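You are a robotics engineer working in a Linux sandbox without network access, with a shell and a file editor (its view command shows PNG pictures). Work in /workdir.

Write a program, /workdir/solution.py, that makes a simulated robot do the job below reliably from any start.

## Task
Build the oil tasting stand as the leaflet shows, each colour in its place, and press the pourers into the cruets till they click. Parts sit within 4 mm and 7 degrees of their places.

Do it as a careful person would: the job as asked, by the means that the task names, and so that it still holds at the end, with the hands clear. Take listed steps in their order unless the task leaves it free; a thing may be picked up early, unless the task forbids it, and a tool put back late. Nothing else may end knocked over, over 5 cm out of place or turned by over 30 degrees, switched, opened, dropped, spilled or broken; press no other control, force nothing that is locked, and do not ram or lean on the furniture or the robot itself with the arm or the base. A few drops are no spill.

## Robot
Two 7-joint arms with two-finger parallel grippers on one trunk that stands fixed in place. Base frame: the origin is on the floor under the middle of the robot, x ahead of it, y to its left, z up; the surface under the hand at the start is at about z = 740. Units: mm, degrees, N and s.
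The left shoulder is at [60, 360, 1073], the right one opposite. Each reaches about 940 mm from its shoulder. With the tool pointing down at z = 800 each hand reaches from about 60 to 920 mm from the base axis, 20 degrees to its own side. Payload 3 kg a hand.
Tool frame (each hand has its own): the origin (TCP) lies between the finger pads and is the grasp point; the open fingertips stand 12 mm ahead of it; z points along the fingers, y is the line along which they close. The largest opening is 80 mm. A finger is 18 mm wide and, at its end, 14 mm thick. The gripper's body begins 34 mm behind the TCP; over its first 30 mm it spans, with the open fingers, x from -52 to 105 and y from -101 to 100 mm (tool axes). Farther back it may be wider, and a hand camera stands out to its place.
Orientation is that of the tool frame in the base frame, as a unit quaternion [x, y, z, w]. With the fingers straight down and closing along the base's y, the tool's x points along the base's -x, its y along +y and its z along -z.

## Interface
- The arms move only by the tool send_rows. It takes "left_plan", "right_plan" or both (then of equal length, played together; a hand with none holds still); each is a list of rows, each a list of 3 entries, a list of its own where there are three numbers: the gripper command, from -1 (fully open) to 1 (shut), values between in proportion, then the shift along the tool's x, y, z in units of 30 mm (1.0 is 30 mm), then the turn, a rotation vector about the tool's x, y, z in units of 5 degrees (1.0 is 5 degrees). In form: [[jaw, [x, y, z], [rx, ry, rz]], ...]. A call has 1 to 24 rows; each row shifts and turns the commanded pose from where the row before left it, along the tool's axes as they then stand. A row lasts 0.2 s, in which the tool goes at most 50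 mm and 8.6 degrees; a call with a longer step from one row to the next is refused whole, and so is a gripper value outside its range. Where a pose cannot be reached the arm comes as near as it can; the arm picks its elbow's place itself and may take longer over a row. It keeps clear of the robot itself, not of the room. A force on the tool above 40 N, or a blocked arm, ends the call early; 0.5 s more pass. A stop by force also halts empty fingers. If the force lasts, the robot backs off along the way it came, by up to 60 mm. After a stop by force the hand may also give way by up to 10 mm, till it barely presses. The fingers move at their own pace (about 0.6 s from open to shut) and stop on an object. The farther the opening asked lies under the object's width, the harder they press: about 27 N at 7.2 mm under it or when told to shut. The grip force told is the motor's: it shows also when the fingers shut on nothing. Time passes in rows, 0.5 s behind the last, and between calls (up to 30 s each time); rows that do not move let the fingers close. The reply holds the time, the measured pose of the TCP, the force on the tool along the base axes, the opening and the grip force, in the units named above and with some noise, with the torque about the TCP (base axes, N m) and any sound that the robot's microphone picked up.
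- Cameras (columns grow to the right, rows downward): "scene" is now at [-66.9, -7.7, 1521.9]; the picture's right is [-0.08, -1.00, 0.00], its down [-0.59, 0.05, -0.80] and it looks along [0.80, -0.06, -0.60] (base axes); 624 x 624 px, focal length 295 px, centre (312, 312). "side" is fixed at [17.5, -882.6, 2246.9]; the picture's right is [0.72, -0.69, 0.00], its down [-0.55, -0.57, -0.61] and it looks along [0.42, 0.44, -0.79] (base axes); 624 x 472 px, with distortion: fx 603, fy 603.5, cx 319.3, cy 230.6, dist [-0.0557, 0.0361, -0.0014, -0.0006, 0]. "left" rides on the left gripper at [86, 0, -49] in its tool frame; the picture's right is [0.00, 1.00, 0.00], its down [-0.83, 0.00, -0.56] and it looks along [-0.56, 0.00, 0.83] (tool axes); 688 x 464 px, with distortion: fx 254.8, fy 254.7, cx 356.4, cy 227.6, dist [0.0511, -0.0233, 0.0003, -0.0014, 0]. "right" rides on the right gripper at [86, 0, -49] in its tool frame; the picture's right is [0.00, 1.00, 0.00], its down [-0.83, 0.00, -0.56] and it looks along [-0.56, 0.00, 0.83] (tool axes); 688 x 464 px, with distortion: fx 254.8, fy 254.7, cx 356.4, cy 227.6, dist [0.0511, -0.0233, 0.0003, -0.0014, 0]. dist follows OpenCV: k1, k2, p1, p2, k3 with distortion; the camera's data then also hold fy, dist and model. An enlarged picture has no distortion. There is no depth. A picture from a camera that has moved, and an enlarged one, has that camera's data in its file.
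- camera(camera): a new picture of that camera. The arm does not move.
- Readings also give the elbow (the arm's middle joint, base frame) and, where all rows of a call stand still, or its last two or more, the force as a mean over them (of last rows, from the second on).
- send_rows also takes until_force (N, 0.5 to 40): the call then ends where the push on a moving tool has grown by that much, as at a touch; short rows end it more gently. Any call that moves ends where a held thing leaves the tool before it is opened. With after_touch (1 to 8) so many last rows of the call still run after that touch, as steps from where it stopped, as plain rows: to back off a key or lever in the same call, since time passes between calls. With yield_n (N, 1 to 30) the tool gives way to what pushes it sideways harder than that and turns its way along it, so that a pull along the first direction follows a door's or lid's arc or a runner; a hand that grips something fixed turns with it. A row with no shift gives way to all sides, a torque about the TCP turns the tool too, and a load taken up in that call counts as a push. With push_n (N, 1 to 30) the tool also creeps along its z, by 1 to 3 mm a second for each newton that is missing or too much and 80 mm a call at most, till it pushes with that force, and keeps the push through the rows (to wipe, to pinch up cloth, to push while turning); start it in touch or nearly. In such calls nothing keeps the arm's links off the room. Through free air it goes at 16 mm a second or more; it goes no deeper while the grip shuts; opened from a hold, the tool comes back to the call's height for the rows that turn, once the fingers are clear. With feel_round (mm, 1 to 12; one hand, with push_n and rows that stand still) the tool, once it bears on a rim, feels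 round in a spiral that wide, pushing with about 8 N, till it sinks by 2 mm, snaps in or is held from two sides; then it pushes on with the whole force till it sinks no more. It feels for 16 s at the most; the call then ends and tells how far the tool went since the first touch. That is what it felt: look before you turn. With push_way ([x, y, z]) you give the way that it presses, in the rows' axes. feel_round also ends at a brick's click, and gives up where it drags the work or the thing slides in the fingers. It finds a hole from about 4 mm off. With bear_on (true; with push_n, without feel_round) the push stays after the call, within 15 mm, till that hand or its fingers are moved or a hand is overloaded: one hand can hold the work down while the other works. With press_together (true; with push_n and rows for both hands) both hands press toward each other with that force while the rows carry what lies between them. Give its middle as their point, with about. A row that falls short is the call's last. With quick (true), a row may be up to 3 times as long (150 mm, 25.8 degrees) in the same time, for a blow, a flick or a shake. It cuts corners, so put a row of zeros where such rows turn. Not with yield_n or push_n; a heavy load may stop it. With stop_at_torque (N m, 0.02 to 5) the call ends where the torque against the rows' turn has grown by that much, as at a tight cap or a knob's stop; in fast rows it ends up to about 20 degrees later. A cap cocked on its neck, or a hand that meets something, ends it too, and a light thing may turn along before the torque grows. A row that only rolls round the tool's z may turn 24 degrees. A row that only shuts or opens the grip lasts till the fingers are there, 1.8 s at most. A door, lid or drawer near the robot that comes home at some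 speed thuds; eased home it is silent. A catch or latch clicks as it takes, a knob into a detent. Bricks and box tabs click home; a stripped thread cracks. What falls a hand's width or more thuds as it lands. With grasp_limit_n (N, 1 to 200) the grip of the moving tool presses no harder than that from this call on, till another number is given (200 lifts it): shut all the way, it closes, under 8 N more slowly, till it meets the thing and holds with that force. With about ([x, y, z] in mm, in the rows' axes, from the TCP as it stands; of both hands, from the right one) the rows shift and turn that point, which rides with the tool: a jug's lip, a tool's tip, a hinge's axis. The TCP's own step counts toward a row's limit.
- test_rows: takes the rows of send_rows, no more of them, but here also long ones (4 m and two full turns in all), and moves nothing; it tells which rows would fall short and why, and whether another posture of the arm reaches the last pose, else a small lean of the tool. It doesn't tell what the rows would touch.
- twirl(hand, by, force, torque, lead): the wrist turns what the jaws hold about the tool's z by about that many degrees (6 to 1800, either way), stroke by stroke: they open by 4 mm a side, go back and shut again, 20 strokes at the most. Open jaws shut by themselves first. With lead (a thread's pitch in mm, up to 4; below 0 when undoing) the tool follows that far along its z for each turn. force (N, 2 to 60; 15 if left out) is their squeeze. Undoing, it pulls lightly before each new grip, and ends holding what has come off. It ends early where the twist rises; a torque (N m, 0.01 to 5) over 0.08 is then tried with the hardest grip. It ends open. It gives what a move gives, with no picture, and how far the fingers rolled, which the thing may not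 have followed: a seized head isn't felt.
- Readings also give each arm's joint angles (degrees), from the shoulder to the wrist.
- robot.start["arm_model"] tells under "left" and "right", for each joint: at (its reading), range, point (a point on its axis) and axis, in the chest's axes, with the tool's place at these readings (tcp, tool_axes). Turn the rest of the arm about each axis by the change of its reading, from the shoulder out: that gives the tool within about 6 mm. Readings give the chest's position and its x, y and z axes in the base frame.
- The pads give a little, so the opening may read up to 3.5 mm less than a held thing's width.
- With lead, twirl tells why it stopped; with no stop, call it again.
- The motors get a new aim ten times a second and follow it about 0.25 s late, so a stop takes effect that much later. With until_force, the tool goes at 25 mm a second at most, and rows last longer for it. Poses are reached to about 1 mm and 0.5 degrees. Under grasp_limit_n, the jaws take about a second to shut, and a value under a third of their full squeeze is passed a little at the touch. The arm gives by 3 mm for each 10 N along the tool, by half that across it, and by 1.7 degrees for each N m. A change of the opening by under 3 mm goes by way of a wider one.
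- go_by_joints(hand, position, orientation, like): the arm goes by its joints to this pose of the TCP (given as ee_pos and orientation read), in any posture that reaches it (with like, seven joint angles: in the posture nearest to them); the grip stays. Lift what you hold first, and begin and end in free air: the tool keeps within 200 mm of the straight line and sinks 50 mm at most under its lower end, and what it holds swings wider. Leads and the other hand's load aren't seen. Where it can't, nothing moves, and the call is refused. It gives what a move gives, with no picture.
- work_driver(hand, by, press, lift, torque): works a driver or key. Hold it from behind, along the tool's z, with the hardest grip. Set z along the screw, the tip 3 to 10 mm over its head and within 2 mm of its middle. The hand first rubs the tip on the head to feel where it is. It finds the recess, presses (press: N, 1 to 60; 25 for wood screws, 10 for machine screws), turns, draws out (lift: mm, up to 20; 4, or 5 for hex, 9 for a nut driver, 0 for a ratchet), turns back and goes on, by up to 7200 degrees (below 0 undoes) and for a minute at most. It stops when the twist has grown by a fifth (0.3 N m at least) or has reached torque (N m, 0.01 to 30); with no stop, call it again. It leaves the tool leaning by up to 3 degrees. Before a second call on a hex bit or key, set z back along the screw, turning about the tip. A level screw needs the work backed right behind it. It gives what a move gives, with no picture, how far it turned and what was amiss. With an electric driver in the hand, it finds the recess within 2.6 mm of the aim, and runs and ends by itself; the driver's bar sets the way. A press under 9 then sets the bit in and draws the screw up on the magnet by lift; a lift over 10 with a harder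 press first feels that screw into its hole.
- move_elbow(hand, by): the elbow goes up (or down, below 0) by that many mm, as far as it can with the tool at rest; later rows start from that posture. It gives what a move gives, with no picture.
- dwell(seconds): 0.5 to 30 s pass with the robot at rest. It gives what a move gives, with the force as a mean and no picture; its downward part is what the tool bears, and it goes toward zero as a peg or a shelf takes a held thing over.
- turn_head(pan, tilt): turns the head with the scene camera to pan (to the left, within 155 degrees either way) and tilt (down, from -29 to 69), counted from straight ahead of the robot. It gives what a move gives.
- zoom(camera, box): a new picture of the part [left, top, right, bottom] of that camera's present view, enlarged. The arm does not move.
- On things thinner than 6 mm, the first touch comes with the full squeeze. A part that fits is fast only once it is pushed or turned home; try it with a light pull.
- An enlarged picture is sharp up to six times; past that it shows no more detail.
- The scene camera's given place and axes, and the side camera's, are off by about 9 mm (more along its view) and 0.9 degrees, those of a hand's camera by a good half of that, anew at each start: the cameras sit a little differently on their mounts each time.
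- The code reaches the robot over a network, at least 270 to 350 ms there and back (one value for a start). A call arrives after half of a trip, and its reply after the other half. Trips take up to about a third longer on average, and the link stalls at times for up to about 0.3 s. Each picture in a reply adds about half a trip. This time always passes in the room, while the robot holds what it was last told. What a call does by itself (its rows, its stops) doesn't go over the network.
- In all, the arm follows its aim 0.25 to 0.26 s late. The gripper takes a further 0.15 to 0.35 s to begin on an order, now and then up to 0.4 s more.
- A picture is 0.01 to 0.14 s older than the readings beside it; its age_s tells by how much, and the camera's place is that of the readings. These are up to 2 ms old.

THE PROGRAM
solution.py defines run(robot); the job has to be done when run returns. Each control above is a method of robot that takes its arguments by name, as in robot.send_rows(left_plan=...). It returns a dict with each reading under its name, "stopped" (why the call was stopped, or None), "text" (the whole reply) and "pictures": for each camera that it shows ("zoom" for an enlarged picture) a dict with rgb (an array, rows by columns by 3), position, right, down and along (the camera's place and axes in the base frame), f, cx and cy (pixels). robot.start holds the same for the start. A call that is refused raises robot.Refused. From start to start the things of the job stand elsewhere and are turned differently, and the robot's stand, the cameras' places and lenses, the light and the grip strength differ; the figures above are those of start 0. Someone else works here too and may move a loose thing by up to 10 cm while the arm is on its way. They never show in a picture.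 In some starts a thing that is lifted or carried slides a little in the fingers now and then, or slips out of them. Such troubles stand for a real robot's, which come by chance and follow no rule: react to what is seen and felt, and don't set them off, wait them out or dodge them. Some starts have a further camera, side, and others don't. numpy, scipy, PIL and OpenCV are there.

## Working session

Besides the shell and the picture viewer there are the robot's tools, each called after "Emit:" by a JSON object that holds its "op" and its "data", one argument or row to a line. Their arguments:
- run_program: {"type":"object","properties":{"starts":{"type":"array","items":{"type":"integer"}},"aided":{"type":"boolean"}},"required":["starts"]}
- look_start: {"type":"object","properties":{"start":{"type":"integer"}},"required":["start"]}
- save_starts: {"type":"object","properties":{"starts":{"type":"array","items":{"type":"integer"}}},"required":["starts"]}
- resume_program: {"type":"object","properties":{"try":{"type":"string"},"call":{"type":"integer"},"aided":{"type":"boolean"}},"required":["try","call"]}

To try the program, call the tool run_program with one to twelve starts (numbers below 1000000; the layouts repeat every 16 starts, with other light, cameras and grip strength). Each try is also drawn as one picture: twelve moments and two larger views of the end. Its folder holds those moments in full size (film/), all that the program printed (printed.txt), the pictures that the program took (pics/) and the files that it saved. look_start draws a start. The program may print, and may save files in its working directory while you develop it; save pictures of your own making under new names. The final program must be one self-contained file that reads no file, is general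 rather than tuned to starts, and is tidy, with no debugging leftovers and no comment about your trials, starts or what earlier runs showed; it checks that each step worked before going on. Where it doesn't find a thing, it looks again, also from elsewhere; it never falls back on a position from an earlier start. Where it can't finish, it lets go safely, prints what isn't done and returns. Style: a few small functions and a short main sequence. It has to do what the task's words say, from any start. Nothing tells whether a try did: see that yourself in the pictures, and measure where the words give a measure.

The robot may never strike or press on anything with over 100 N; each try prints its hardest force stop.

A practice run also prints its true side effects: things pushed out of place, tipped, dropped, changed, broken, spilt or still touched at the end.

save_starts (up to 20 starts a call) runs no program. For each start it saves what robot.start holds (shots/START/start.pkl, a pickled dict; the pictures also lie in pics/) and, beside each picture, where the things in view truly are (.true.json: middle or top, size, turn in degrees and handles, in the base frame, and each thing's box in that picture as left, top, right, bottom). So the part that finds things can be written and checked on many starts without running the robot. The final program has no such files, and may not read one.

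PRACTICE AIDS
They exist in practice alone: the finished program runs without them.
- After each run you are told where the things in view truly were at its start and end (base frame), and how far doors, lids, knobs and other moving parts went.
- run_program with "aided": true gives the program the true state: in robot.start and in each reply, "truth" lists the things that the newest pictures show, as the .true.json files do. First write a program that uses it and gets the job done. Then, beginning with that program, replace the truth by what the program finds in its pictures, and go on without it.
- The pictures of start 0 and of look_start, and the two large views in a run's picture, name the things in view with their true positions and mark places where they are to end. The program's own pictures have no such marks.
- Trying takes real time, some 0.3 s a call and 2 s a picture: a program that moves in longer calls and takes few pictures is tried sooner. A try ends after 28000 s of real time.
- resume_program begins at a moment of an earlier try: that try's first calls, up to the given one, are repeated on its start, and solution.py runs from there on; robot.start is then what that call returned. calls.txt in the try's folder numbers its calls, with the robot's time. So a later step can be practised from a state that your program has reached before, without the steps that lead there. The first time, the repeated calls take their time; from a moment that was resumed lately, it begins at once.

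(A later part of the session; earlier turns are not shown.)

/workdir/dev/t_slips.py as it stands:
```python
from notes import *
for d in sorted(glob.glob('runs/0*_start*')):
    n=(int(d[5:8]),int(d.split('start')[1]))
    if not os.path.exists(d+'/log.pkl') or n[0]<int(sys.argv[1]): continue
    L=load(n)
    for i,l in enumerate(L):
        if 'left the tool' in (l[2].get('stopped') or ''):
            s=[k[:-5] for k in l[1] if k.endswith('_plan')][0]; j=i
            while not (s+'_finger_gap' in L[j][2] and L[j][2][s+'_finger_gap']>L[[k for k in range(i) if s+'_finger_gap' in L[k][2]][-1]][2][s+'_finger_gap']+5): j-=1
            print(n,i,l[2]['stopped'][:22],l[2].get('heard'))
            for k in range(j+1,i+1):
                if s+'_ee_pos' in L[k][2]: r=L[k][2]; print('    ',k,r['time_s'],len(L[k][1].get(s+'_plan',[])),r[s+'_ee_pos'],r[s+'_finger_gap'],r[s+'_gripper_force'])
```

Emit:
{"op": "run_program", "data": {
  "starts": [400,401,402,403,404,405,406,407,408,409,410,411],
  "aided": true
}}

```text
start 400: the program ran to its end; ended at 867 s after 405 calls; force stops 0; side effects: none; picture: runs/016_start400/film.png
truly, at the start (base frame, mm): oak post middle [848.0, 141.0, 782.0], turned -98.0 degrees; oak post middle [883.0, -281.0, 782.0], turned -118.0 degrees; cruet rail middle [883.0, -76.0, 757.0], turned -92.0 degrees; lemon oil cruet middle [827.0, 255.0, 797.0], turned -85.0 degrees; dipping dish middle [695.0, -300.0, 755.0], turned -79.0 degrees; lemon tile middle [740.0, -465.0, 765.0], turned -90.0 degrees; basil oil cruet middle [668.0, 295.0, 797.0], turned -106.0 degrees; dipping dish middle [572.0, -210.0, 755.0], turned -115.0 degrees; basil tile middle [640.0, -465.0, 765.0], turned -90.0 degrees; chilli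 oil cruet middle [836.0, 407.0, 797.0], turned -83.0 degrees; dipping dish middle [766.0, -381.0, 755.0], turned -80.0 degrees; chilli tile middle [790.0, -465.0, 765.0], turned -90.0 degrees; garlic oil cruet middle [766.0, 386.0, 797.0], turned -90.0 degrees; dipping dish middle [609.0, -314.0, 755.0], turned -100.0 degrees; garlic tile middle [690.0, -465.0, 765.0], turned -90.0 degrees; tasting sign middle [865.0, -385.0, 855.0], turned -90.0 degrees
truly, at the end (base frame, mm): oak post middle [756.0, 106.0, 793.0], turned -90.0 degrees; oak post middle [755.0, -206.0, 792.0], turned -90.0 degrees; cruet rail middle [756.0, -51.0, 821.0], turned -91.0 degrees; lemon oil cruet middle [758.0, 51.0, 821.0], turned -100.0 degrees; dipping dish middle [685.0, 53.0, 765.0], turned -49.0 degrees; lemon tile middle [639.0, 52.0, 770.0], turned -90.0 degrees; basil oil cruet middle [758.0, -18.0, 822.0], turned -126.0 degrees; dipping dish middle [685.0, -16.0, 765.0], turned -84.0 degrees; basil tile middle [639.0, -16.0, 770.0], turned -90.0 degrees; chilli oil cruet middle [755.0, -84.0, 822.0], turned -134.0 degrees; dipping dish middle [685.0, -84.0, 765.0], turned -5.0 degrees; chilli tile middle [638.0, -84.0, 770.0], turned -90.0 degrees; garlic oil cruet middle [754.0, -153.0, 821.0], turned -138.0 degrees; dipping dish middle [685.0, -152.0, 765.0], turned -85.0 degrees; garlic tile middle [639.0, -152.0, 770.0], turned -90.0 degrees; tasting sign middle [865.0, -385.0, 855.0], turned -90.0 degrees
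Trouble: the steel pourer is no longer in the fingers.
Trouble: no pourer can be found and reached.
Trouble: no pourer can be found and reached.
Giving up: the pourer step cannot be finished.
Not done: steel pourer, slate sign.
calls 406 robot time 866.7 cpu 285

start 401: the program ran to its end; ended at 935 s after 450 calls; force stops 0; side effects: none; picture: runs/016_start401/film.png
truly, at the start (base frame, mm): oak post middle [850.0, 165.0, 782.0], turned -103.0 degrees; oak post middle [878.0, -247.0, 782.0], turned -80.0 degrees; cruet rail middle [884.0, -43.0, 757.0], turned -90.0 degrees; lemon oil cruet middle [845.0, 260.0, 797.0], turned -126.0 degrees; dipping dish middle [725.0, -289.0, 755.0], turned -111.0 degrees; lemon tile middle [740.0, -465.0, 765.0], turned -90.0 degrees; basil oil cruet middle [678.0, 304.0, 797.0], turned -60.0 degrees; dipping dish middle [622.0, -294.0, 755.0], turned -72.0 degrees; basil tile middle [640.0, -465.0, 765.0], turned -90.0 degrees; chilli oil cruet middle [833.0, 365.0, 797.0], turned -77.0 degrees; dipping dish middle [727.0, -380.0, 755.0], turned -89.0 degrees; chilli tile middle [790.0, -465.0, 765.0], turned -90.0 degrees; garlic oil cruet middle [712.0, 412.0, 797.0], turned -67.0 degrees; dipping dish middle [639.0, -378.0, 755.0], turned -104.0 degrees; garlic tile middle [690.0, -465.0, 765.0], turned -90.0 degrees; tasting sign middle [865.0, -385.0, 855.0], turned -90.0 degrees
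truly, at the end (base frame, mm): oak post middle [754.0, 104.0, 793.0], turned -90.0 degrees; oak post middle [754.0, -207.0, 792.0], turned -90.0 degrees; cruet rail middle [754.0, -52.0, 821.0], turned -90.0 degrees; lemon oil cruet middle [756.0, 49.0, 821.0], turned -138.0 degrees; dipping dish middle [683.0, 51.0, 765.0], turned -78.0 degrees; lemon tile middle [637.0, 51.0, 770.0], turned -90.0 degrees; basil oil cruet middle [754.0, -18.0, 821.0], turned -76.0 degrees; dipping dish middle [684.0, -17.0, 765.0], turned -43.0 degrees; basil tile middle [637.0, -17.0, 770.0], turned -91.0 degrees; chilli oil cruet middle [755.0, -86.0, 821.0], turned -122.0 degrees; dipping dish middle [684.0, -85.0, 765.0], turned -29.0 degrees; chilli tile middle [637.0, -86.0, 770.0], turned -91.0 degrees; garlic oil cruet middle [752.0, -154.0, 821.0], turned -112.0 degrees; dipping dish middle [683.0, -154.0, 765.0], turned -74.0 degrees; garlic tile middle [637.0, -153.0, 770.0], turned -90.0 degrees; tasting sign middle [796.0, -52.0, 860.0], turned -90.0 degrees
Trouble: the oak rail is no longer in the fingers.
The stand is built.
calls 451 robot time 935.3 cpu 123

start 402: the program ran to its end; ended at 879 s after 428 calls; force stops 0; side effects: none; picture: runs/016_start402/film.png
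truly, at the start (base frame, mm): oak post middle [829.0, 190.0, 782.0], turned -76.0 degrees; oak post middle [832.0, -287.0, 782.0], turned -115.0 degrees; cruet rail middle [886.0, -79.0, 757.0], turned -92.0 degrees; lemon oil cruet middle [940.0, 288.0, 797.0], turned -96.0 degrees; dipping dish middle [741.0, -303.0, 755.0], turned -107.0 degrees; lemon tile middle [740.0, -465.0, 765.0], turned -90.0 degrees; basil oil cruet middle [821.0, 281.0, 797.0], turned -76.0 degrees; dipping dish middle [655.0, -304.0, 755.0], turned -120.0 degrees; basil tile middle [640.0, -465.0, 765.0], turned -90.0 degrees; chilli oil cruet middle [838.0, 389.0, 797.0], turned -118.0 degrees; dipping dish middle [801.0, -382.0, 755.0], turned -75.0 degrees; chilli tile middle [790.0, -465.0, 765.0], turned -90.0 degrees; garlic oil cruet middle [628.0, 256.0, 797.0], turned -102.0 degrees; dipping dish middle [608.0, -384.0, 755.0], turned -86.0 degrees; garlic tile middle [690.0, -465.0, 765.0], turned -90.0 degrees; tasting sign middle [865.0, -385.0, 855.0], turned -90.0 degrees
truly, at the end (base frame, mm): oak post middle [757.0, 107.0, 792.0], turned -90.0 degrees; oak post middle [756.0, -205.0, 792.0], turned -90.0 degrees; cruet rail middle [756.0, -49.0, 821.0], turned -90.0 degrees; lemon oil cruet middle [756.0, 52.0, 821.0], turned -111.0 degrees; dipping dish middle [687.0, 52.0, 765.0], turned -76.0 degrees; lemon tile middle [641.0, 53.0, 770.0], turned -90.0 degrees; basil oil cruet middle [757.0, -14.0, 821.0], turned -90.0 degrees; dipping dish middle [686.0, -14.0, 765.0], turned -105.0 degrees; basil tile middle [640.0, -14.0, 770.0], turned -90.0 degrees; chilli oil cruet middle [756.0, -83.0, 821.0], turned -163.0 degrees; dipping dish middle [686.0,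 -82.0, 765.0], turned -89.0 degrees; chilli tile middle [640.0, -82.0, 770.0], turned -90.0 degrees; garlic oil cruet middle [755.0, -150.0, 821.0], turned -132.0 degrees; dipping dish middle [686.0, -151.0, 765.0], turned -41.0 degrees; garlic tile middle [640.0, -151.0, 770.0], turned -90.0 degrees; tasting sign middle [799.0, -49.0, 860.0], turned -91.0 degrees
The stand is built.
calls 429 robot time 878.5 cpu 121

start 403: the program ran to its end; ended at 1085 s after 508 calls; force stops 0; side effects: none; picture: runs/016_start403/film.png
truly, at the start (base frame, mm): oak post middle [837.0, 213.0, 782.0], turned -115.0 degrees; oak post middle [893.0, -275.0, 782.0], turned -108.0 degrees; cruet rail middle [892.0, -49.0, 757.0], turned -89.0 degrees; lemon oil cruet middle [921.0, 269.0, 797.0], turned -117.0 degrees; dipping dish middle [750.0, -303.0, 755.0], turned -61.0 degrees; lemon tile middle [740.0, -465.0, 765.0], turned -90.0 degrees; basil oil cruet middle [757.0, 285.0, 797.0], turned -103.0 degrees; dipping dish middle [662.0, -292.0, 755.0], turned -119.0 degrees; basil tile middle [640.0, -465.0, 765.0], turned -90.0 degrees; chilli oil cruet middle [833.0, 324.0, 797.0], turned -104.0 degrees; dipping dish middle [732.0, -397.0, 755.0], turned -112.0 degrees; chilli tile middle [790.0, -465.0, 765.0], turned -90.0 degrees; garlic oil cruet middle [674.0, 300.0, 797.0], turned -129.0 degrees; dipping dish middle [574.0, -385.0, 755.0], turned -119.0 degrees; garlic tile middle [690.0, -465.0, 765.0], turned -90.0 degrees; tasting sign middle [865.0, -385.0, 855.0], turned -90.0 degrees
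truly, at the end (base frame, mm): oak post middle [760.0, 107.0, 792.0], turned -89.0 degrees; oak post middle [763.0, -205.0, 792.0], turned -89.0 degrees; cruet rail middle [761.0, -50.0, 821.0], turned -89.0 degrees; lemon oil cruet middle [759.0, 52.0, 821.0], turned -131.0 degrees; dipping dish middle [691.0, 52.0, 765.0], turned -30.0 degrees; lemon tile middle [644.0, 52.0, 770.0], turned -89.0 degrees; basil oil cruet middle [760.0, -17.0, 821.0], turned -117.0 degrees; dipping dish middle [692.0, -16.0, 765.0], turned -73.0 degrees; basil tile middle [645.0, -16.0, 770.0], turned -89.0 degrees; chilli oil cruet middle [763.0, -84.0, 821.0], turned -134.0 degrees; dipping dish middle [693.0, -84.0, 765.0], turned -69.0 degrees; chilli tile middle [646.0, -84.0, 770.0], turned -89.0 degrees; garlic oil cruet middle [761.0, -152.0, 821.0], turned -171.0 degrees; dipping dish middle [693.0, -152.0, 765.0], turned -90.0 degrees; garlic tile middle [647.0, -152.0, 770.0], turned -89.0 degrees; tasting sign middle [804.0, -48.0, 860.0], turned -90.0 degrees
Trouble: the yellow tile is no longer in the fingers.
Trouble: the green dish is no longer in the fingers.
Trouble: the green dish is not where it was.
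Trouble: the oak rail is no longer in the fingers.
The stand is built.
calls 509 robot time 1084.7 cpu 174

start 404: the program ran to its end; ended at 866 s after 408 calls; force stops 0; side effects: none; picture: runs/016_start404/film.png
truly, at the start (base frame, mm): oak post middle [900.0, 145.0, 782.0], turned -70.0 degrees; oak post middle [820.0, -312.0, 782.0], turned -100.0 degrees; cruet rail middle [869.0, -70.0, 757.0], turned -92.0 degrees; lemon oil cruet middle [901.0, 247.0, 797.0], turned -76.0 degrees; dipping dish middle [725.0, -281.0, 755.0], turned -53.0 degrees; lemon tile middle [740.0, -465.0, 765.0], turned -90.0 degrees; basil oil cruet middle [831.0, 283.0, 797.0], turned -75.0 degrees; dipping dish middle [557.0, -252.0, 755.0], turned -91.0 degrees; basil tile middle [640.0, -465.0, 765.0], turned -90.0 degrees; chilli oil cruet middle [749.0, 284.0, 797.0], turned -101.0 degrees; dipping dish middle [707.0, -380.0, 755.0], turned -79.0 degrees; chilli tile middle [790.0, -465.0, 765.0], turned -90.0 degrees; garlic oil cruet middle [758.0, 385.0, 797.0], turned -97.0 degrees; dipping dish middle [579.0, -370.0, 755.0], turned -100.0 degrees; garlic tile middle [690.0, -465.0, 765.0], turned -90.0 degrees; tasting sign middle [865.0, -385.0, 855.0], turned -90.0 degrees
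truly, at the end (base frame, mm): oak post middle [757.0, 108.0, 792.0], turned -91.0 degrees; oak post middle [751.0, -204.0, 792.0], turned -91.0 degrees; cruet rail middle [754.0, -48.0, 821.0], turned -91.0 degrees; lemon oil cruet middle [757.0, 53.0, 821.0], turned -90.0 degrees; dipping dish middle [686.0, 55.0, 765.0], turned 19.0 degrees; lemon tile middle [640.0, 56.0, 770.0], turned -91.0 degrees; basil oil cruet middle [755.0, -15.0, 821.0], turned -90.0 degrees; dipping dish middle [685.0, -13.0, 765.0], turned -62.0 degrees; basil tile middle [638.0, -11.0, 770.0], turned -91.0 degrees; chilli oil cruet middle [753.0, -81.0, 821.0], turned -117.0 degrees; dipping dish middle [684.0, -80.0, 765.0], turned -20.0 degrees; chilli tile middle [638.0, -79.0, 770.0], turned -91.0 degrees; garlic oil cruet middle [751.0, -149.0, 821.0], turned -143.0 degrees; dipping dish middle [683.0, -148.0, 765.0], turned -71.0 degrees; garlic tile middle [637.0, -147.0, 770.0], turned -91.0 degrees; tasting sign middle [797.0, -49.0, 860.0], turned -91.0 degrees
The stand is built.
calls 409 robot time 866.2 cpu 109

start 405: the program ran to its end; ended at 860 s after 443 calls; force stops 0; side effects: none; picture: runs/016_start405/film.png
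truly, at the start (base frame, mm): oak post middle [830.0, 178.0, 782.0], turned -76.0 degrees; oak post middle [860.0, -269.0, 782.0], turned -102.0 degrees; cruet rail middle [867.0, -64.0, 757.0], turned -90.0 degrees; lemon oil cruet middle [927.0, 229.0, 797.0], turned -99.0 degrees; dipping dish middle [797.0, -300.0, 755.0], turned -113.0 degrees; lemon tile middle [740.0, -465.0, 765.0], turned -90.0 degrees; basil oil cruet middle [856.0, 247.0, 797.0], turned -115.0 degrees; dipping dish middle [656.0, -272.0, 755.0], turned -88.0 degrees; basil tile middle [640.0, -465.0, 765.0], turned -90.0 degrees; chilli oil cruet middle [777.0, 250.0, 797.0], turned -68.0 degrees; dipping dish middle [721.0, -378.0, 755.0], turned -106.0 degrees; chilli tile middle [790.0, -465.0, 765.0], turned -90.0 degrees; garlic oil cruet middle [703.0, 367.0, 797.0], turned -79.0 degrees; dipping dish middle [617.0, -367.0, 755.0], turned -59.0 degrees; garlic tile middle [690.0, -465.0, 765.0], turned -90.0 degrees; tasting sign middle [865.0, -385.0, 855.0], turned -90.0 degrees
truly, at the end (base frame, mm): oak post middle [756.0, 105.0, 792.0], turned -90.0 degrees; oak post middle [756.0, -207.0, 792.0], turned -90.0 degrees; cruet rail middle [756.0, -51.0, 821.0], turned -90.0 degrees; lemon oil cruet middle [756.0, 50.0, 821.0], turned -115.0 degrees; dipping dish middle [686.0, 53.0, 765.0], turned -83.0 degrees; lemon tile middle [639.0, 52.0, 770.0], turned -90.0 degrees; basil oil cruet middle [757.0, -16.0, 821.0], turned -128.0 degrees; dipping dish middle [686.0, -17.0, 765.0], turned 2.0 degrees; basil tile middle [640.0, -17.0, 770.0], turned -90.0 degrees; chilli oil cruet middle [756.0, -86.0, 821.0], turned -82.0 degrees; dipping dish middle [686.0, -84.0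, 765.0], turned -62.0 degrees; chilli tile middle [639.0, -84.0, 770.0], turned -90.0 degrees; garlic oil cruet middle [755.0, -152.0, 821.0], turned -125.0 degrees; dipping dish middle [686.0, -153.0, 765.0], turned -45.0 degrees; garlic tile middle [639.0, -153.0, 770.0], turned -90.0 degrees; tasting sign middle [799.0, -51.0, 860.0], turned -90.0 degrees
The stand is built.
calls 444 robot time 860.2 cpu 116

start 406: the program ran to its end; ended at 1135 s after 516 calls; force stops 0; side effects: none; picture: runs/016_start406/film.png
truly, at the start (base frame, mm): oak post middle [802.0, 264.0, 782.0], turned -64.0 degrees; oak post middle [830.0, -263.0, 782.0], turned -115.0 degrees; cruet rail middle [875.0, -53.0, 757.0], turned -91.0 degrees; lemon oil cruet middle [899.0, 251.0, 797.0], turned -74.0 degrees; dipping dish middle [734.0, -291.0, 755.0], turned -119.0 degrees; lemon tile middle [740.0, -465.0, 765.0], turned -90.0 degrees; basil oil cruet middle [746.0, 289.0, 797.0], turned -93.0 degrees; dipping dish middle [578.0, -210.0, 755.0], turned -84.0 degrees; basil tile middle [640.0, -465.0, 765.0], turned -90.0 degrees; chilli oil cruet middle [960.0, 350.0, 797.0], turned -101.0 degrees; dipping dish middle [717.0, -373.0, 755.0], turned -90.0 degrees; chilli tile middle [790.0, -465.0, 765.0], turned -90.0 degrees; garlic oil cruet middle [823.0, 398.0, 797.0], turned -70.0 degrees; dipping dish middle [612.0, -359.0, 755.0], turned -94.0 degrees; garlic tile middle [690.0, -465.0, 765.0], turned -90.0 degrees; tasting sign middle [865.0, -385.0, 855.0], turned -90.0 degrees
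truly, at the end (base frame, mm): oak post middle [757.0, 109.0, 792.0], turned -90.0 degrees; oak post middle [757.0, -203.0, 792.0], turned -90.0 degrees; cruet rail middle [757.0, -47.0, 821.0], turned -90.0 degrees; lemon oil cruet middle [757.0, 54.0, 821.0], turned -85.0 degrees; dipping dish middle [687.0, 54.0, 765.0], turned -88.0 degrees; lemon tile middle [640.0, 54.0, 770.0], turned -90.0 degrees; basil oil cruet middle [758.0, -13.0, 821.0], turned -109.0 degrees; dipping dish middle [687.0, -14.0, 765.0], turned -53.0 degrees; basil tile middle [640.0, -14.0, 770.0], turned -90.0 degrees; chilli oil cruet middle [756.0, -80.0, 821.0], turned -130.0 degrees; dipping dish middle [687.0, -81.0, 765.0], turned -65.0 degrees; chilli tile middle [641.0, -81.0, 770.0], turned -90.0 degrees; garlic oil cruet middle [757.0, -148.0, 821.0], turned -114.0 degrees; dipping dish middle [687.0, -149.0, 765.0], turned -77.0 degrees; garlic tile middle [641.0, -149.0, 770.0], turned -90.0 degrees; tasting sign middle [800.0, -48.0, 860.0], turned -90.0 degrees
Trouble: the oak rail is no longer in the fingers.
Trouble: the right arm falls short.
The stand is built.
calls 517 robot time 1135.2 cpu 129

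start 407: the program ran to its end; ended at 899 s after 452 calls; force stops 0; side effects: none; picture: runs/016_start407/film.png
truly, at the start (base frame, mm): oak post middle [829.0, 180.0, 782.0], turned -66.0 degrees; oak post middle [826.0, -346.0, 782.0], turned -126.0 degrees; cruet rail middle [884.0, -73.0, 757.0], turned -90.0 degrees; lemon oil cruet middle [830.0, 262.0, 797.0], turned -78.0 degrees; dipping dish middle [723.0, -306.0, 755.0], turned -90.0 degrees; lemon tile middle [740.0, -465.0, 765.0], turned -90.0 degrees; basil oil cruet middle [725.0, 276.0, 797.0], turned -128.0 degrees; dipping dish middle [642.0, -279.0, 755.0], turned -83.0 degrees; basil tile middle [640.0, -465.0, 765.0], turned -90.0 degrees; chilli oil cruet middle [916.0, 376.0, 797.0], turned -92.0 degrees; dipping dish middle [737.0, -386.0, 755.0], turned -111.0 degrees; chilli tile middle [790.0, -465.0, 765.0], turned -90.0 degrees; garlic oil cruet middle [844.0, 360.0, 797.0], turned -69.0 degrees; dipping dish middle [566.0, -369.0, 755.0], turned -92.0 degrees; garlic tile middle [690.0, -465.0, 765.0], turned -90.0 degrees; tasting sign middle [865.0, -385.0, 855.0], turned -90.0 degrees
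truly, at the end (base frame, mm): oak post middle [761.0, 105.0, 793.0], turned -91.0 degrees; oak post middle [755.0, -207.0, 793.0], turned -91.0 degrees; cruet rail middle [759.0, -51.0, 821.0], turned -91.0 degrees; lemon oil cruet middle [762.0, 51.0, 821.0], turned -84.0 degrees; dipping dish middle [689.0, 53.0, 765.0], turned -46.0 degrees; lemon tile middle [642.0, 53.0, 770.0], turned -90.0 degrees; basil oil cruet middle [760.0, -18.0, 821.0], turned -143.0 degrees; dipping dish middle [688.0, -15.0, 765.0], turned -13.0 degrees; basil tile middle [641.0, -14.0, 770.0], turned -91.0 degrees; chilli oil cruet middle [759.0, -86.0, 821.0], turned -123.0 degrees; dipping dish middle [687.0, -82.0, 765.0], turned -37.0 degrees; chilli tile middle [640.0, -82.0, 770.0], turned -91.0 degrees; garlic oil cruet middle [757.0, -152.0, 821.0], turned -117.0 degrees; dipping dish middle [685.0, -152.0, 765.0], turned -64.0 degrees; garlic tile middle [639.0, -150.0, 770.0], turned -91.0 degrees; tasting sign middle [800.0, -51.0, 860.0], turned -91.0 degrees
The stand is built.
calls 453 robot time 899.0 cpu 115

start 408: the program ran to its end; ended at 1123 s after 570 calls; force stops 0; side effects: none; picture: runs/016_start408/film.png
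truly, at the start (base frame, mm): oak post middle [849.0, 195.0, 782.0], turned -80.0 degrees; oak post middle [903.0, -286.0, 782.0], turned -60.0 degrees; cruet rail middle [886.0, -42.0, 757.0], turned -91.0 degrees; lemon oil cruet middle [902.0, 272.0, 797.0], turned -93.0 degrees; dipping dish middle [764.0, -297.0, 755.0], turned -91.0 degrees; lemon tile middle [740.0, -465.0, 765.0], turned -90.0 degrees; basil oil cruet middle [694.0, 298.0, 797.0], turned -114.0 degrees; dipping dish middle [648.0, -284.0, 755.0], turned -116.0 degrees; basil tile middle [640.0, -465.0, 765.0], turned -90.0 degrees; chilli oil cruet middle [803.0, 255.0, 797.0], turned -60.0 degrees; dipping dish middle [777.0, -394.0, 755.0], turned -97.0 degrees; chilli tile middle [790.0, -465.0, 765.0], turned -90.0 degrees; garlic oil cruet middle [807.0, 398.0, 797.0], turned -69.0 degrees; dipping dish middle [578.0, -413.0, 755.0], turned -102.0 degrees; garlic tile middle [690.0, -465.0, 765.0], turned -90.0 degrees; tasting sign middle [865.0, -385.0, 855.0], turned -90.0 degrees
truly, at the end (base frame, mm): oak post middle [756.0, 106.0, 793.0], turned -90.0 degrees; oak post middle [755.0, -207.0, 793.0], turned -90.0 degrees; cruet rail middle [756.0, -50.0, 821.0], turned -90.0 degrees; lemon oil cruet middle [757.0, 51.0, 821.0], turned -109.0 degrees; dipping dish middle [685.0, 51.0, 765.0], turned -61.0 degrees; lemon tile middle [639.0, 52.0, 770.0], turned -90.0 degrees; basil oil cruet middle [757.0, -17.0, 821.0], turned -130.0 degrees; dipping dish middle [685.0, -16.0, 765.0], turned -56.0 degrees; basil tile middle [638.0, -17.0, 770.0], turned -90.0 degrees; chilli oil cruet middle [758.0, -85.0, 821.0], turned -74.0 degrees; dipping dish middle [685.0, -84.0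, 765.0], turned -3.0 degrees; chilli tile middle [638.0, -84.0, 770.0], turned -90.0 degrees; garlic oil cruet middle [756.0, -151.0, 821.0], turned -114.0 degrees; dipping dish middle [684.0, -152.0, 765.0], turned -72.0 degrees; garlic tile middle [638.0, -152.0, 770.0], turned -90.0 degrees; tasting sign middle [798.0, -51.0, 860.0], turned -90.0 degrees
Trouble: the red dish is not where it was.
Trouble: the steel pourer has not clicked.
Trouble: the steel pourer has not clicked.
Trouble: the steel pourer has not clicked.
The stand is built.
calls 571 robot time 1122.7 cpu 137

start 409: the program ran to its end; ended at 965 s after 482 calls; force stops 0; side effects: none; picture: runs/016_start409/film.png
truly, at the start (base frame, mm): oak post middle [822.0, 173.0, 782.0], turned -70.0 degrees; oak post middle [876.0, -281.0, 782.0], turned -64.0 degrees; cruet rail middle [878.0, -65.0, 757.0], turned -89.0 degrees; lemon oil cruet middle [944.0, 203.0, 797.0], turned -68.0 degrees; dipping dish middle [578.0, -161.0, 755.0], turned -73.0 degrees; lemon tile middle [740.0, -465.0, 765.0], turned -90.0 degrees; basil oil cruet middle [682.0, 281.0, 797.0], turned -108.0 degrees; dipping dish middle [579.0, -250.0, 755.0], turned -92.0 degrees; basil tile middle [640.0, -465.0, 765.0], turned -90.0 degrees; chilli oil cruet middle [870.0, 263.0, 797.0], turned -73.0 degrees; dipping dish middle [810.0, -374.0, 755.0], turned -93.0 degrees; chilli tile middle [790.0, -465.0, 765.0], turned -90.0 degrees; garlic oil cruet middle [700.0, 362.0, 797.0], turned -65.0 degrees; dipping dish middle [615.0, -347.0, 755.0], turned -52.0 degrees; garlic tile middle [690.0, -465.0, 765.0], turned -90.0 degrees; tasting sign middle [865.0, -385.0, 855.0], turned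 -90.0 degrees
truly, at the end (base frame, mm): oak post middle [755.0, 105.0, 792.0], turned -90.0 degrees; oak post middle [755.0, -207.0, 792.0], turned -90.0 degrees; cruet rail middle [755.0, -51.0, 821.0], turned -90.0 degrees; lemon oil cruet middle [757.0, 50.0, 821.0], turned -83.0 degrees; dipping dish middle [685.0, 52.0, 765.0], turned -74.0 degrees; lemon tile middle [638.0, 52.0, 770.0], turned -90.0 degrees; basil oil cruet middle [755.0, -18.0, 821.0], turned -124.0 degrees; dipping dish middle [685.0, -17.0, 765.0], turned -80.0 degrees; basil tile middle [638.0, -16.0, 770.0], turned -90.0 degrees; chilli oil cruet middle [755.0, -86.0, 821.0], turned -83.0 degrees; dipping dish middle [685.0, -84.0, 765.0], turned -33.0 degrees; chilli tile middle [638.0, -84.0, 770.0], turned -90.0 degrees; garlic oil cruet middle [755.0, -152.0, 821.0], turned -110.0 degrees; dipping dish middle [684.0, -152.0, 765.0], turned -22.0 degrees; garlic tile middle [638.0, -153.0, 770.0], turned -90.0 degrees; tasting sign middle [797.0, -51.0, 860.0], turned -90.0 degrees
Trouble: the green dish is no longer in the fingers.
Trouble: the oak rail is no longer in the fingers.
The stand is built.
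calls 483 robot time 965.2 cpu 139

start 410: the program ran to its end; ended at 944 s after 455 calls; force stops 0; side effects: none; picture: runs/016_start410/film.png
truly, at the start (base frame, mm): oak post middle [844.0, 186.0, 782.0], turned -75.0 degrees; oak post middle [825.0, -269.0, 782.0], turned -88.0 degrees; cruet rail middle [875.0, -50.0, 757.0], turned -90.0 degrees; lemon oil cruet middle [920.0, 263.0, 797.0], turned -91.0 degrees; dipping dish middle [739.0, -302.0, 755.0], turned -78.0 degrees; lemon tile middle [740.0, -465.0, 765.0], turned -90.0 degrees; basil oil cruet middle [753.0, 243.0, 797.0], turned -103.0 degrees; dipping dish middle [581.0, -196.0, 755.0], turned -80.0 degrees; basil tile middle [640.0, -465.0, 765.0], turned -90.0 degrees; chilli oil cruet middle [901.0, 336.0, 797.0], turned -118.0 degrees; dipping dish middle [617.0, -290.0, 755.0], turned -83.0 degrees; chilli tile middle [790.0, -465.0, 765.0], turned -90.0 degrees; garlic oil cruet middle [635.0, 399.0, 797.0], turned -99.0 degrees; dipping dish middle [610.0, -375.0, 755.0], turned -98.0 degrees; garlic tile middle [690.0, -465.0, 765.0], turned -90.0 degrees; tasting sign middle [865.0, -385.0, 855.0], turned -90.0 degrees
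truly, at the end (base frame, mm): oak post middle [760.0, 107.0, 793.0], turned -90.0 degrees; oak post middle [756.0, -205.0, 792.0], turned -91.0 degrees; cruet rail middle [759.0, -49.0, 821.0], turned -91.0 degrees; lemon oil cruet middle [762.0, 53.0, 821.0], turned -104.0 degrees; dipping dish middle [688.0, 53.0, 765.0], turned -49.0 degrees; lemon tile middle [642.0, 53.0, 770.0], turned -91.0 degrees; basil oil cruet middle [759.0, -16.0, 821.0], turned -117.0 degrees; dipping dish middle [688.0, -14.0, 765.0], turned -49.0 degrees; basil tile middle [642.0, -14.0, 770.0], turned -90.0 degrees; chilli oil cruet middle [759.0, -82.0, 821.0], turned -164.0 degrees; dipping dish middle [687.0, -82.0, 765.0], turned -72.0 degrees; chilli tile middle [641.0, -82.0, 770.0], turned -90.0 degrees; garlic oil cruet middle [757.0, -149.0, 821.0], turned -143.0 degrees; dipping dish middle [686.0, -151.0, 765.0], turned -84.0 degrees; garlic tile middle [641.0, -150.0, 770.0], turned -90.0 degrees; tasting sign middle [800.0, -49.0, 860.0], turned -91.0 degrees
Trouble: the red dish is no longer in the fingers.
The stand is built.
calls 456 robot time 944.0 cpu 131

start 411: the program ran to its end; ended at 895 s after 438 calls; force stops 0; side effects: none; picture: runs/016_start411/film.png
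truly, at the start (base frame, mm): oak post middle [852.0, 201.0, 782.0], turned -61.0 degrees; oak post middle [897.0, -264.0, 782.0], turned -104.0 degrees; cruet rail middle [887.0, -50.0, 757.0], turned -83.0 degrees; lemon oil cruet middle [847.0, 278.0, 797.0], turned -64.0 degrees; dipping dish middle [789.0, -315.0, 755.0], turned -103.0 degrees; lemon tile middle [740.0, -465.0, 765.0], turned -90.0 degrees; basil oil cruet middle [744.0, 281.0, 797.0], turned -82.0 degrees; dipping dish middle [583.0, -203.0, 755.0], turned -89.0 degrees; basil tile middle [640.0, -465.0, 765.0], turned -90.0 degrees; chilli oil cruet middle [877.0, 395.0, 797.0], turned -79.0 degrees; dipping dish middle [716.0, -393.0, 755.0], turned -121.0 degrees; chilli tile middle [790.0, -465.0, 765.0], turned -90.0 degrees; garlic oil cruet middle [761.0, 371.0, 797.0], turned -72.0 degrees; dipping dish middle [648.0, -308.0, 755.0], turned -122.0 degrees; garlic tile middle [690.0, -465.0, 765.0], turned -90.0 degrees; tasting sign middle [865.0, -385.0, 855.0], turned -90.0 degrees
truly, at the end (base frame, mm): oak post middle [755.0, 109.0, 792.0], turned -90.0 degrees; oak post middle [755.0, -204.0, 792.0], turned -90.0 degrees; cruet rail middle [755.0, -47.0, 821.0], turned -90.0 degrees; lemon oil cruet middle [755.0, 54.0, 821.0], turned -79.0 degrees; dipping dish middle [686.0, 55.0, 765.0], turned -73.0 degrees; lemon tile middle [639.0, 55.0, 770.0], turned -90.0 degrees; basil oil cruet middle [755.0, -14.0, 821.0], turned -96.0 degrees; dipping dish middle [685.0, -13.0, 765.0], turned -50.0 degrees; basil tile middle [639.0, -14.0, 770.0], turned -90.0 degrees; chilli oil cruet middle [755.0, -81.0, 821.0], turned -124.0 degrees; dipping dish middle [684.0, -82.0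, 765.0], turned -32.0 degrees; chilli tile middle [639.0, -82.0, 770.0], turned -91.0 degrees; garlic oil cruet middle [757.0, -149.0, 821.0], turned -117.0 degrees; dipping dish middle [684.0, -150.0, 765.0], turned -111.0 degrees; garlic tile middle [638.0, -149.0, 770.0], turned -90.0 degrees; tasting sign middle [797.0, -48.0, 860.0], turned -90.0 degrees
Trouble: the green tile is no longer in the fingers.
The stand is built.
calls 439 robot time 894.7 cpu 127
```

```bash
cd /workdir; export OMP_NUM_THREADS=1 OPENBLAS_NUM_THREADS=1; python3 dev/t_slips.py 16 | cut -c1-120; python3 dev/t_drop.py 16 400 401 403 406 409 410 411 | cut -c1-300
```

```text
(16, 400) 365 stopped in row 12 (lef thud
     363 727.3 1 [723.2, 189.0, 776.5] 21.0 45.0
     364 729.6 7 [723.5, 188.7, 834.5] 21.0 45.3
     365 732.9 18 [740.8, 74.5, 934.8] 0.1 32.5
(16, 401) 241 stopped in row 8 (righ None
     239 517.0 1 [884.7, -110.6, 770.6] 21.2 27.6
     240 518.7 4 [883.6, -111.1, 792.8] 21.2 27.7
     241 521.2 15 [856.1, -112.7, 872.9] 0.0 20.7
(16, 403) 97 stopped in row 24 (rig None
     95 219.2 1 [741.9, -464.1, 786.5] 43.4 27.4
     96 221.0 5 [742.8, -464.2, 817.0] 43.3 26.6
     97 227.1 24 [647.2, 22.3, 858.4] 0.0 20.3
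(16, 403) 173 stopped in row 4 (righ None
     172 403.9 1 [663.1, -292.4, 771.0] 47.3 27.2
     173 406.1 4 [661.6, -292.7, 800.4] 0.2 20.1
(16, 403) 282 stopped in row 7 (righ None
     280 667.6 1 [894.7, -118.1, 770.1] 21.1 26.8
     281 669.2 4 [895.2, -117.9, 792.8] 21.1 26.9
     282 671.4 15 [890.5, -117.7, 874.0] 0.1 19.3
(16, 409) 133 stopped in row 8 (righ None
     131 295.0 1 [580.8, -250.5, 772.6] 47.3 20.2
     132 296.6 4 [581.1, -250.0, 801.2] 47.3 20.0
     133 299.0 19 [607.0, -190.1, 840.4] 0.0 15.6
(16, 410) 144 stopped in row 4 (righ None
     143 332.4 1 [559.4, -251.4, 770.4] 46.3 35.9
     144 334.8 4 [559.2, -252.0, 801.3] 0.2 18.8
(16, 411) 76 stopped in row 5 (righ None
     75 183.8 1 [640.1, -463.8, 787.1] 43.4 22.2
     76 186.1 5 [640.1, -462.7, 817.9] 0.2 15.7
400 367 steel pourer:  pre@377[2]0.52(776 189 774)h-0l0 search@377[15]0.50(776 159 751)h1l90 planlg0c6 pre@381[2]0.53(778 191 774)h-0l0 DONE
401 243 oak rail:  search@254[1]0.80(884 -45 757)h-1l0 planrg1c7 pre@258[1]0.72(885 -44 757)h-0l0 DONE
403 99 yellow tile:  search@113[4]0.64(648 7 783)h0l0 planlg1c8 pre@117[1]0.66(648 7 783)h0l0 DONE
403 175 green dish:  search@187[1]0.66(663 -291 754)h-0l0 planrg0c2 pre@190[16]0.25(634 -341 764)h113l90 TR:the green dish is not where 
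403 284 oak rail:  search@294[1]0.78(891 -51 756)h-3l0 planrg1c8 pre@297[1]0.72(892 -51 756)h-3l0 DONE
406 224 oak rail:  search@234[1]0.75(881 -54 756)h1l0 planrg1c7 pre@238[1]0.71(881 -54 756)h1l0 DONE
409 135 green dish:  search@148[1]0.66(581 -232 755)h-0l0 planlg0c2 pre@159[1]0.66(581 -232 755)h-0l0 DONE
409 272 oak rail:  search@282[1]0.74(880 -63 757)h-0l0 planrg1c6 pre@287[1]0.71(881 -63 757)h-0l0 DONE
410 146 red dish:  search@159[1]0.71(554 -247 754)h-0l0 planrg0c3 pre@163[1]0.76(554 -247 754)h-0l0 DONE
411 78 green tile:  search@91[1]0.67(640 -464 766)h0l0 planrg1c5 pre@95[1]0.66(640 -464 766)h0l0 DONE
```

```bash
cd /workdir; export OMP_NUM_THREADS=1 OPENBLAS_NUM_THREADS=1; python3 dev/notes.py "
for s in range(400,412): digest((16,s))
" | cut -c1-900
```

```text
400 65:gtiR hold0.78(-0 -0 -4)1 | 84:ytiR l14.3 f1.0 | 245:bcrL l1.8 | 358:spoL TROUBLE | 378:spoL TROUBLE TROUBLE
401 68:gtiR l14.4 f0.7 | 141:gdiR l8.1 f1.2 | 159:ydiR l8.7 f1.7 | 177:opoR l11.8 f7.0 y4.2 | 231:oraR TROUBLE | 396:spoL pre0.39 | 413:spoL pre0.44 | 430:ssiR after0.49(-0 3)''
402 126:gdiR l9.0 f-0.0 | 144:ydiR l9.1 f1.0 | 195:opoR l13.2 f-0.6 | 321:ycrL l1.7 | 340:spoL pre0.42 | 406:ssiR pre0.42 hold0.64(-0 -3 0)1 l11.9 f-0.5
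403 72:gtiR l14.9 f0.7 | 90:ytiR TROUBLE | 131:bdiR l9.1 f-0.1 after0.80(3 -2)'' | 150:rdiR host0.71(3 -1) | 166:gdiR TROUBLE | 188:gdiR pre0.25 TROUBLE | 237:opoR l13.5 f-0.0 after0.76(2 -3)'' | 254:opoL l11.7 f-0.7 after0.67(2 4)'' | 274:oraR TROUBLE | 343:rcrL hold0.56(-2 2 0)1 | 378:ycrL l1.7 after0.68(-3 -0)'' | 453:spoL pre0.40 | 471:spoL l4.2 y4.1
404 53:rtiR l14.4 f0.3 | 73:gtiR l13.4 f-0.4 | 145:gdiR l9.2 f-0.6 after0.80(-3 -2)'' | 162:ydiR host0.72(-3 -1) l9.5 f-1.1 after0.79(3 2)'' | 179:opoR hold0.56(2 0 -3)2 | 356:spoL pre0.41 | 373:spoL pre0.42 | 389:ssiR hold0.67(-1 2 -3)0
405 233:oraR hold0.61(4 0 0)1 | 285:rcrL after0.65(3 -1)'' | 349:spoL pre0.42 | 366:spoL pre0.40 | 384:spoL pre0.34 | 388:spoL pre0.42
406 69:gtiR hold0.80(0 -0 -5)0 | 108:bdiR pre0.45 | 180:opoR l11.5 f-0.8 after0.60(3 3)'' | 197:opoL host0.72(2 2) | 215:oraR TROUBLE | 320:ycrL host0.61(3 -1) | 380:spoL pre0.38 | 412:ssiR l21.2 f20.9 hold0.50(-1 -5 -19)2 l15.5 f14.7 hold0.44(-1 -3 -8)1 l6.8 y6.5 l7.0 f6.2 y6.2 hold0.58(-2 5 0)1 TROUBLE | 480:ssiR l8.3 f7.5 y7.4 l8.2 f7.2 y7.4 l7.7 f-6.4
407 52:rtiR l13.5 f0.5 | 72:gtiR host0.87(0 3) | 90:ytiR l14.9 f1.2 after0.74(1 -3)'' | 110:bdiR host0.75(-1 -3) | 128:rdiR l9.0 f0.4 | 146:gdiR l9.0 f1.8 after0.78(3 -0)'' | 190:opoL hold0.43(-4 -1 -18)4 hold0.56(1 0 -7)2 | 230:opoR l12.6 f0.5 | 298:rcrL after0.62(2 -2)'' | 362:spoL pre0.44 | 380:spoL pre0.39 | 384:spoL pre0.31 | 401:spoL pre0.36
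408 88:ytiR TROUBLE | 217:opoL l12.7 f0.1 | 251:opoR hold0.62(0 -0 -4)1 | 314:rcrL after0.65(3 -1)'' | 374:spoL pre0.44 | 390:spoL pre0.32 | 393:spoL pre0.33 hold0.58(-3 1 2)1 l2.1 y2.0 | 411:spoL pre0.39 | 427:spoL hold0.47(-2 -1 -5)2 hold0.41(1 0 -7)1 host0.48(2 2) p0.6 p-8.0 after0.56(-1 -2)'' TROUBLE | 464:spoL pre0.43 host0.59(-2 -2) l4.4 y3.6 p-1.4 p-2.5 after0.55(2 -0)'' TROUBLE | 497:spoL pre0.41 p-4.4 p-4.6 after0.77(1 -0)'' TROUBLE
409 36:btiR l14.2 f0.1 | 126:gdiR TROUBLE | 195:rdiR l2.4 | 262:oraR TROUBLE | 368:ycrL l1.6 | 410:spoL pre0.44 | 427:spoL pre0.44 | 461:ssiR hold0.66(-1 -2 -1)1
410 38:btiR l14.8 f0.7 | 76:gtiR l13.0 f0.2 | 95:ytiR l14.3 f0.5 | 133:rdiR pre0.52 | 137:rdiR TROUBLE | 160:rdiR l8.9 f2.0 | 194:ydiR l8.6 f0.3 after0.83(3 1)'' | 363:spoL pre0.44 l13.8 f1.0 | 381:spoL pre0.42 | 398:spoL pre0.45 | 402:spoL pre0.41 | 436:ssiR after0.57(-0 4)''
411 33:btiR l14.1 f0.0 | 70:gtiR TROUBLE | 92:gtiR l13.3 f-0.3 | 112:ytiR hold0.76(-0 0 -5)1 host0.86(-0 3) | 148:rdiR l8.5 f-0.7 | 166:gdiR pre0.45 | 242:oraR hold0.54(2 1 -0)3 l4.5 y4.6 | 404:spoL pre0.38 | 420:ssiR pre0.43
```

```bash
cd /workdir; export OMP_NUM_THREADS=1 OPENBLAS_NUM_THREADS=1; python3 dev/notes.py "
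for s in range(400,412):
    print(s,[(e['more'][0][0],e['more'][1],e['more'][2].tolist()) for e in notes((16,s)) if e['tag']=='plan' and 'rail' in e['name']],[f((e['pose']-e['expected'])[:3,3])+f(rotvec(e['pose']@inv(e['expected']))) for e in notes((16,s)) if e['tag'] in('hold',) and 'rail' in e['name']])
calls((16,406),218,224); calls((16,409),266,272)
" | cut -c1-260; ls runs/016_start400/film | head -20
```

```text
400 [('r', 1, [-0.0, -30.0, -0.0])] ['(2.3 -0.0 0.3)(0.0 0.1 -0.2)']
401 [('r', 1, [-0.0, -30.0, -0.0]), ('r', 1, [-0.0, -30.0, -0.0])] ['(0.0 0.1 0.7)(0.1 -0.2 0.1)']
402 [('r', 0, [-0.0, -35.0, -0.0])] ['(0.3 -0.6 0.3)(-0.3 0.1 -0.0)']
403 [('r', 1, [-0.0, -35.0, -0.0]), ('r', 1, [-0.0, -30.0, -0.0])] ['(1.7 0.5 -0.6)(-0.4 0.1 0.3)']
404 [('r', 0, [-0.0, -30.0, -0.0])] ['(2.0 1.0 0.4)(-0.2 0.3 0.0)']
405 [('r', 0, [-0.0, -30.0, -0.0])] ['(4.3 0.2 0.5)(0.1 -1.0 -0.1)']
406 [('r', 1, [-0.0, -30.0, -0.0]), ('r', 1, [-0.0, -30.0, -0.0])] ['(0.7 -0.0 0.3)(0.1 0.4 0.2)']
407 [('r', 0, [-0.0, -35.0, -0.0])] ['(1.4 -0.1 0.5)(-0.3 0.2 -0.0)']
408 [('r', 1, [-0.0, -30.0, -0.0])] ['(2.0 -0.1 -0.3)(-0.2 0.4 0.6)']
409 [('r', 0, [-0.0, -30.0, -0.0]), ('r', 1, [-0.0, -30.0, -0.0])] ['(0.5 0.7 0.8)(0.1 0.5 0.2)']
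410 [('r', 1, [-0.0, -30.0, -0.0])] ['(1.7 -0.4 0.5)(-0.2 -0.6 0.3)']
411 [('r', 1, [-0.0, -40.0, -0.0])] ['(1.7 1.2 -0.3)(-0.5 -2.6 -0.5)']
218 zoom {'camera': 'right', 'box': [0, 0, 688, 464]} 
219 send_ {} r n=3 [873.9, -120.8, 783.9] F[0.38, 0.25, -0.28] g43.6  
220 send_ {'until_force': 6} r n=5 [874.0, -120.7, 769.1] F[0.3, 0.4, -0.1] g43.6  
221 send_ {} r n=1 [874.1, -120.4, 769.9] F[-0.06, 0.31, 0.72] g21.3  
222 send_ {} r n=4 [873.6, -121.6, 793.5] F[0.0, 1.9, 0.6] g0.1  
223 send_ {} r n=1 [873.6, -121.6, 793.5] F[0.03, 0.25, 0.03] g29.9  
224 send_ {} r n=3 [873.3, -121.4, 816.7] F[0.4, 0.2, -0.6] g29.9  
266 zoom {'camera': 'right', 'box': [0, 0, 688, 464]} 
267 send_ {} r n=3 [878.3, -64.8, 784.9] F[-0.16, 0.07, 0.24] g43.5  
268 send_ {'until_force': 6} r n=5 [879.2, -64.6, 768.5] F[-0.5, -0.3, -0.1] g43.5  
269 send_ {} r n=1 [879.8, -64.0, 769.7] F[-0.2, -0.06, 1.62] g21.4  
270 send_ {} r n=4 [879.3, -63.8, 792.6] F[-0.4, 0.3, 0.3] g0.0  
271 send_ {} r n=1 [879.4, -63.9, 792.8] F[0.1, -0.09, -0.07] g29.9  
272 send_ {} r n=3 [879.9, -64.6, 817.1] F[0.0, 0.0, -0.5] g29.9  
00_0s.png
01_24s.png
02_72s.png
03_121s.png
04_153s.png
05_196s.png
06_273s.png
07_339s.png
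08_422s.png
09_527s.png
10_720s.png
11_867s.png
```

View /workdir/runs/016_start403/film.png

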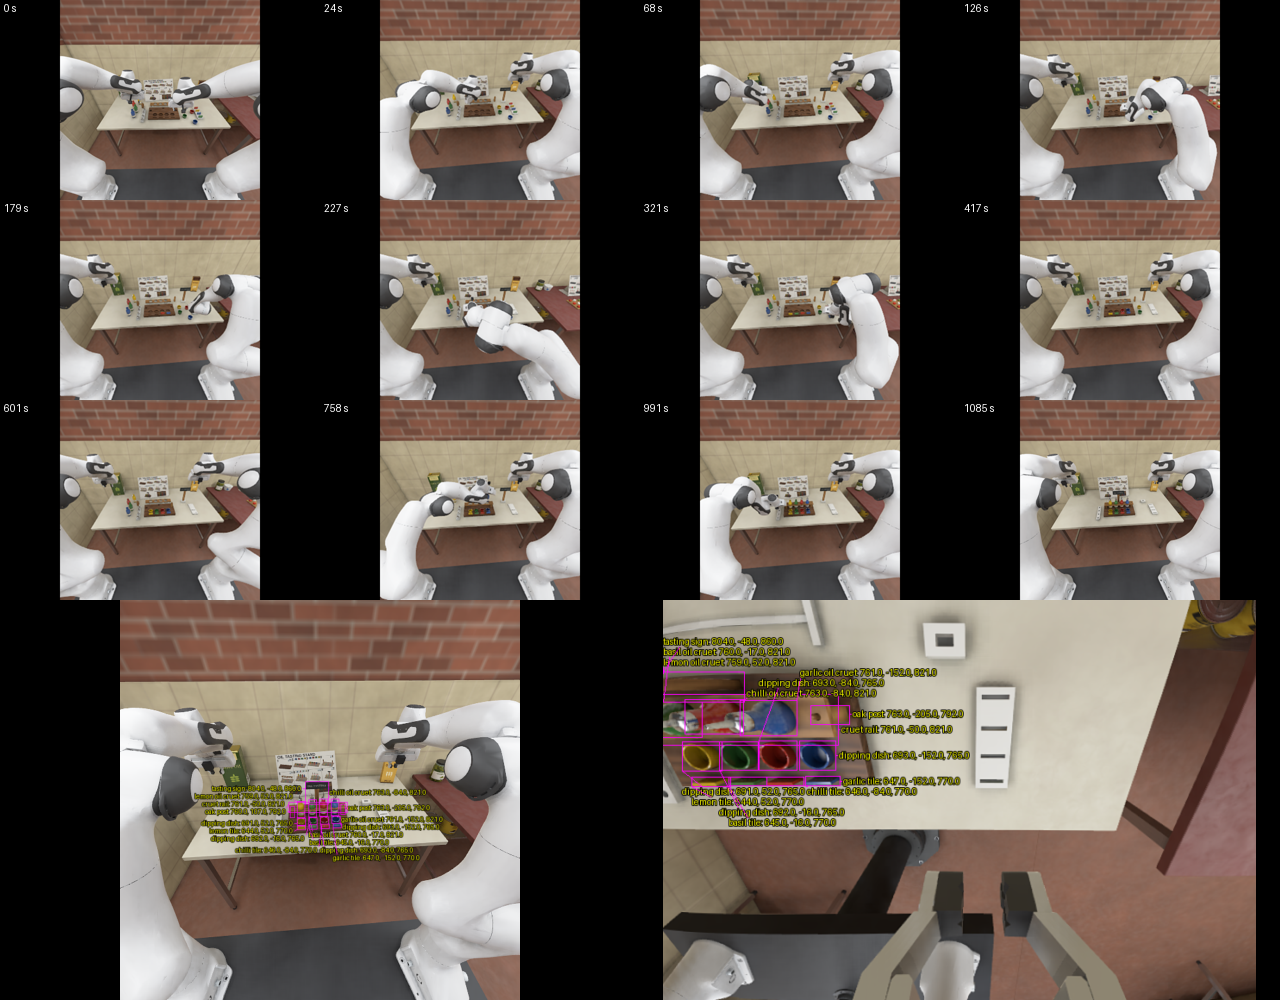

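```bash
cd /workdir; export OMP_NUM_THREADS=1 OPENBLAS_NUM_THREADS=1; rm -f v/a.png; python3 dev/notes.py "
n=(16,400); L=load(n); e=[e for e in notes(n) if e['tag']=='search' and e['call']==377][-1]; b=restore(n,e)
Z=[i for i in range(360,len(L)) if L[i][0]=='zoom']; print([(i,L[i][1]['camera']) for i in Z])
ims=[]
for i in Z[1:7]:
    v=b.rig.view(i); ims.append(draw(v,[(POURER,e['pose'])],others=b.things()))
sheet(ims,3,.9)
"
```

```text
[(360, 'left'), (368, 'left'), (370, 'scene'), (371, 'scene'), (372, 'scene'), (374, 'left'), (377, 'right'), (381, 'left'), (387, 'left'), (394, 'left'), (395, 'left'), (397, 'scene'), (398, 'scene'), (399, 'scene'), (401, 'left'), (404, 'right')]
```

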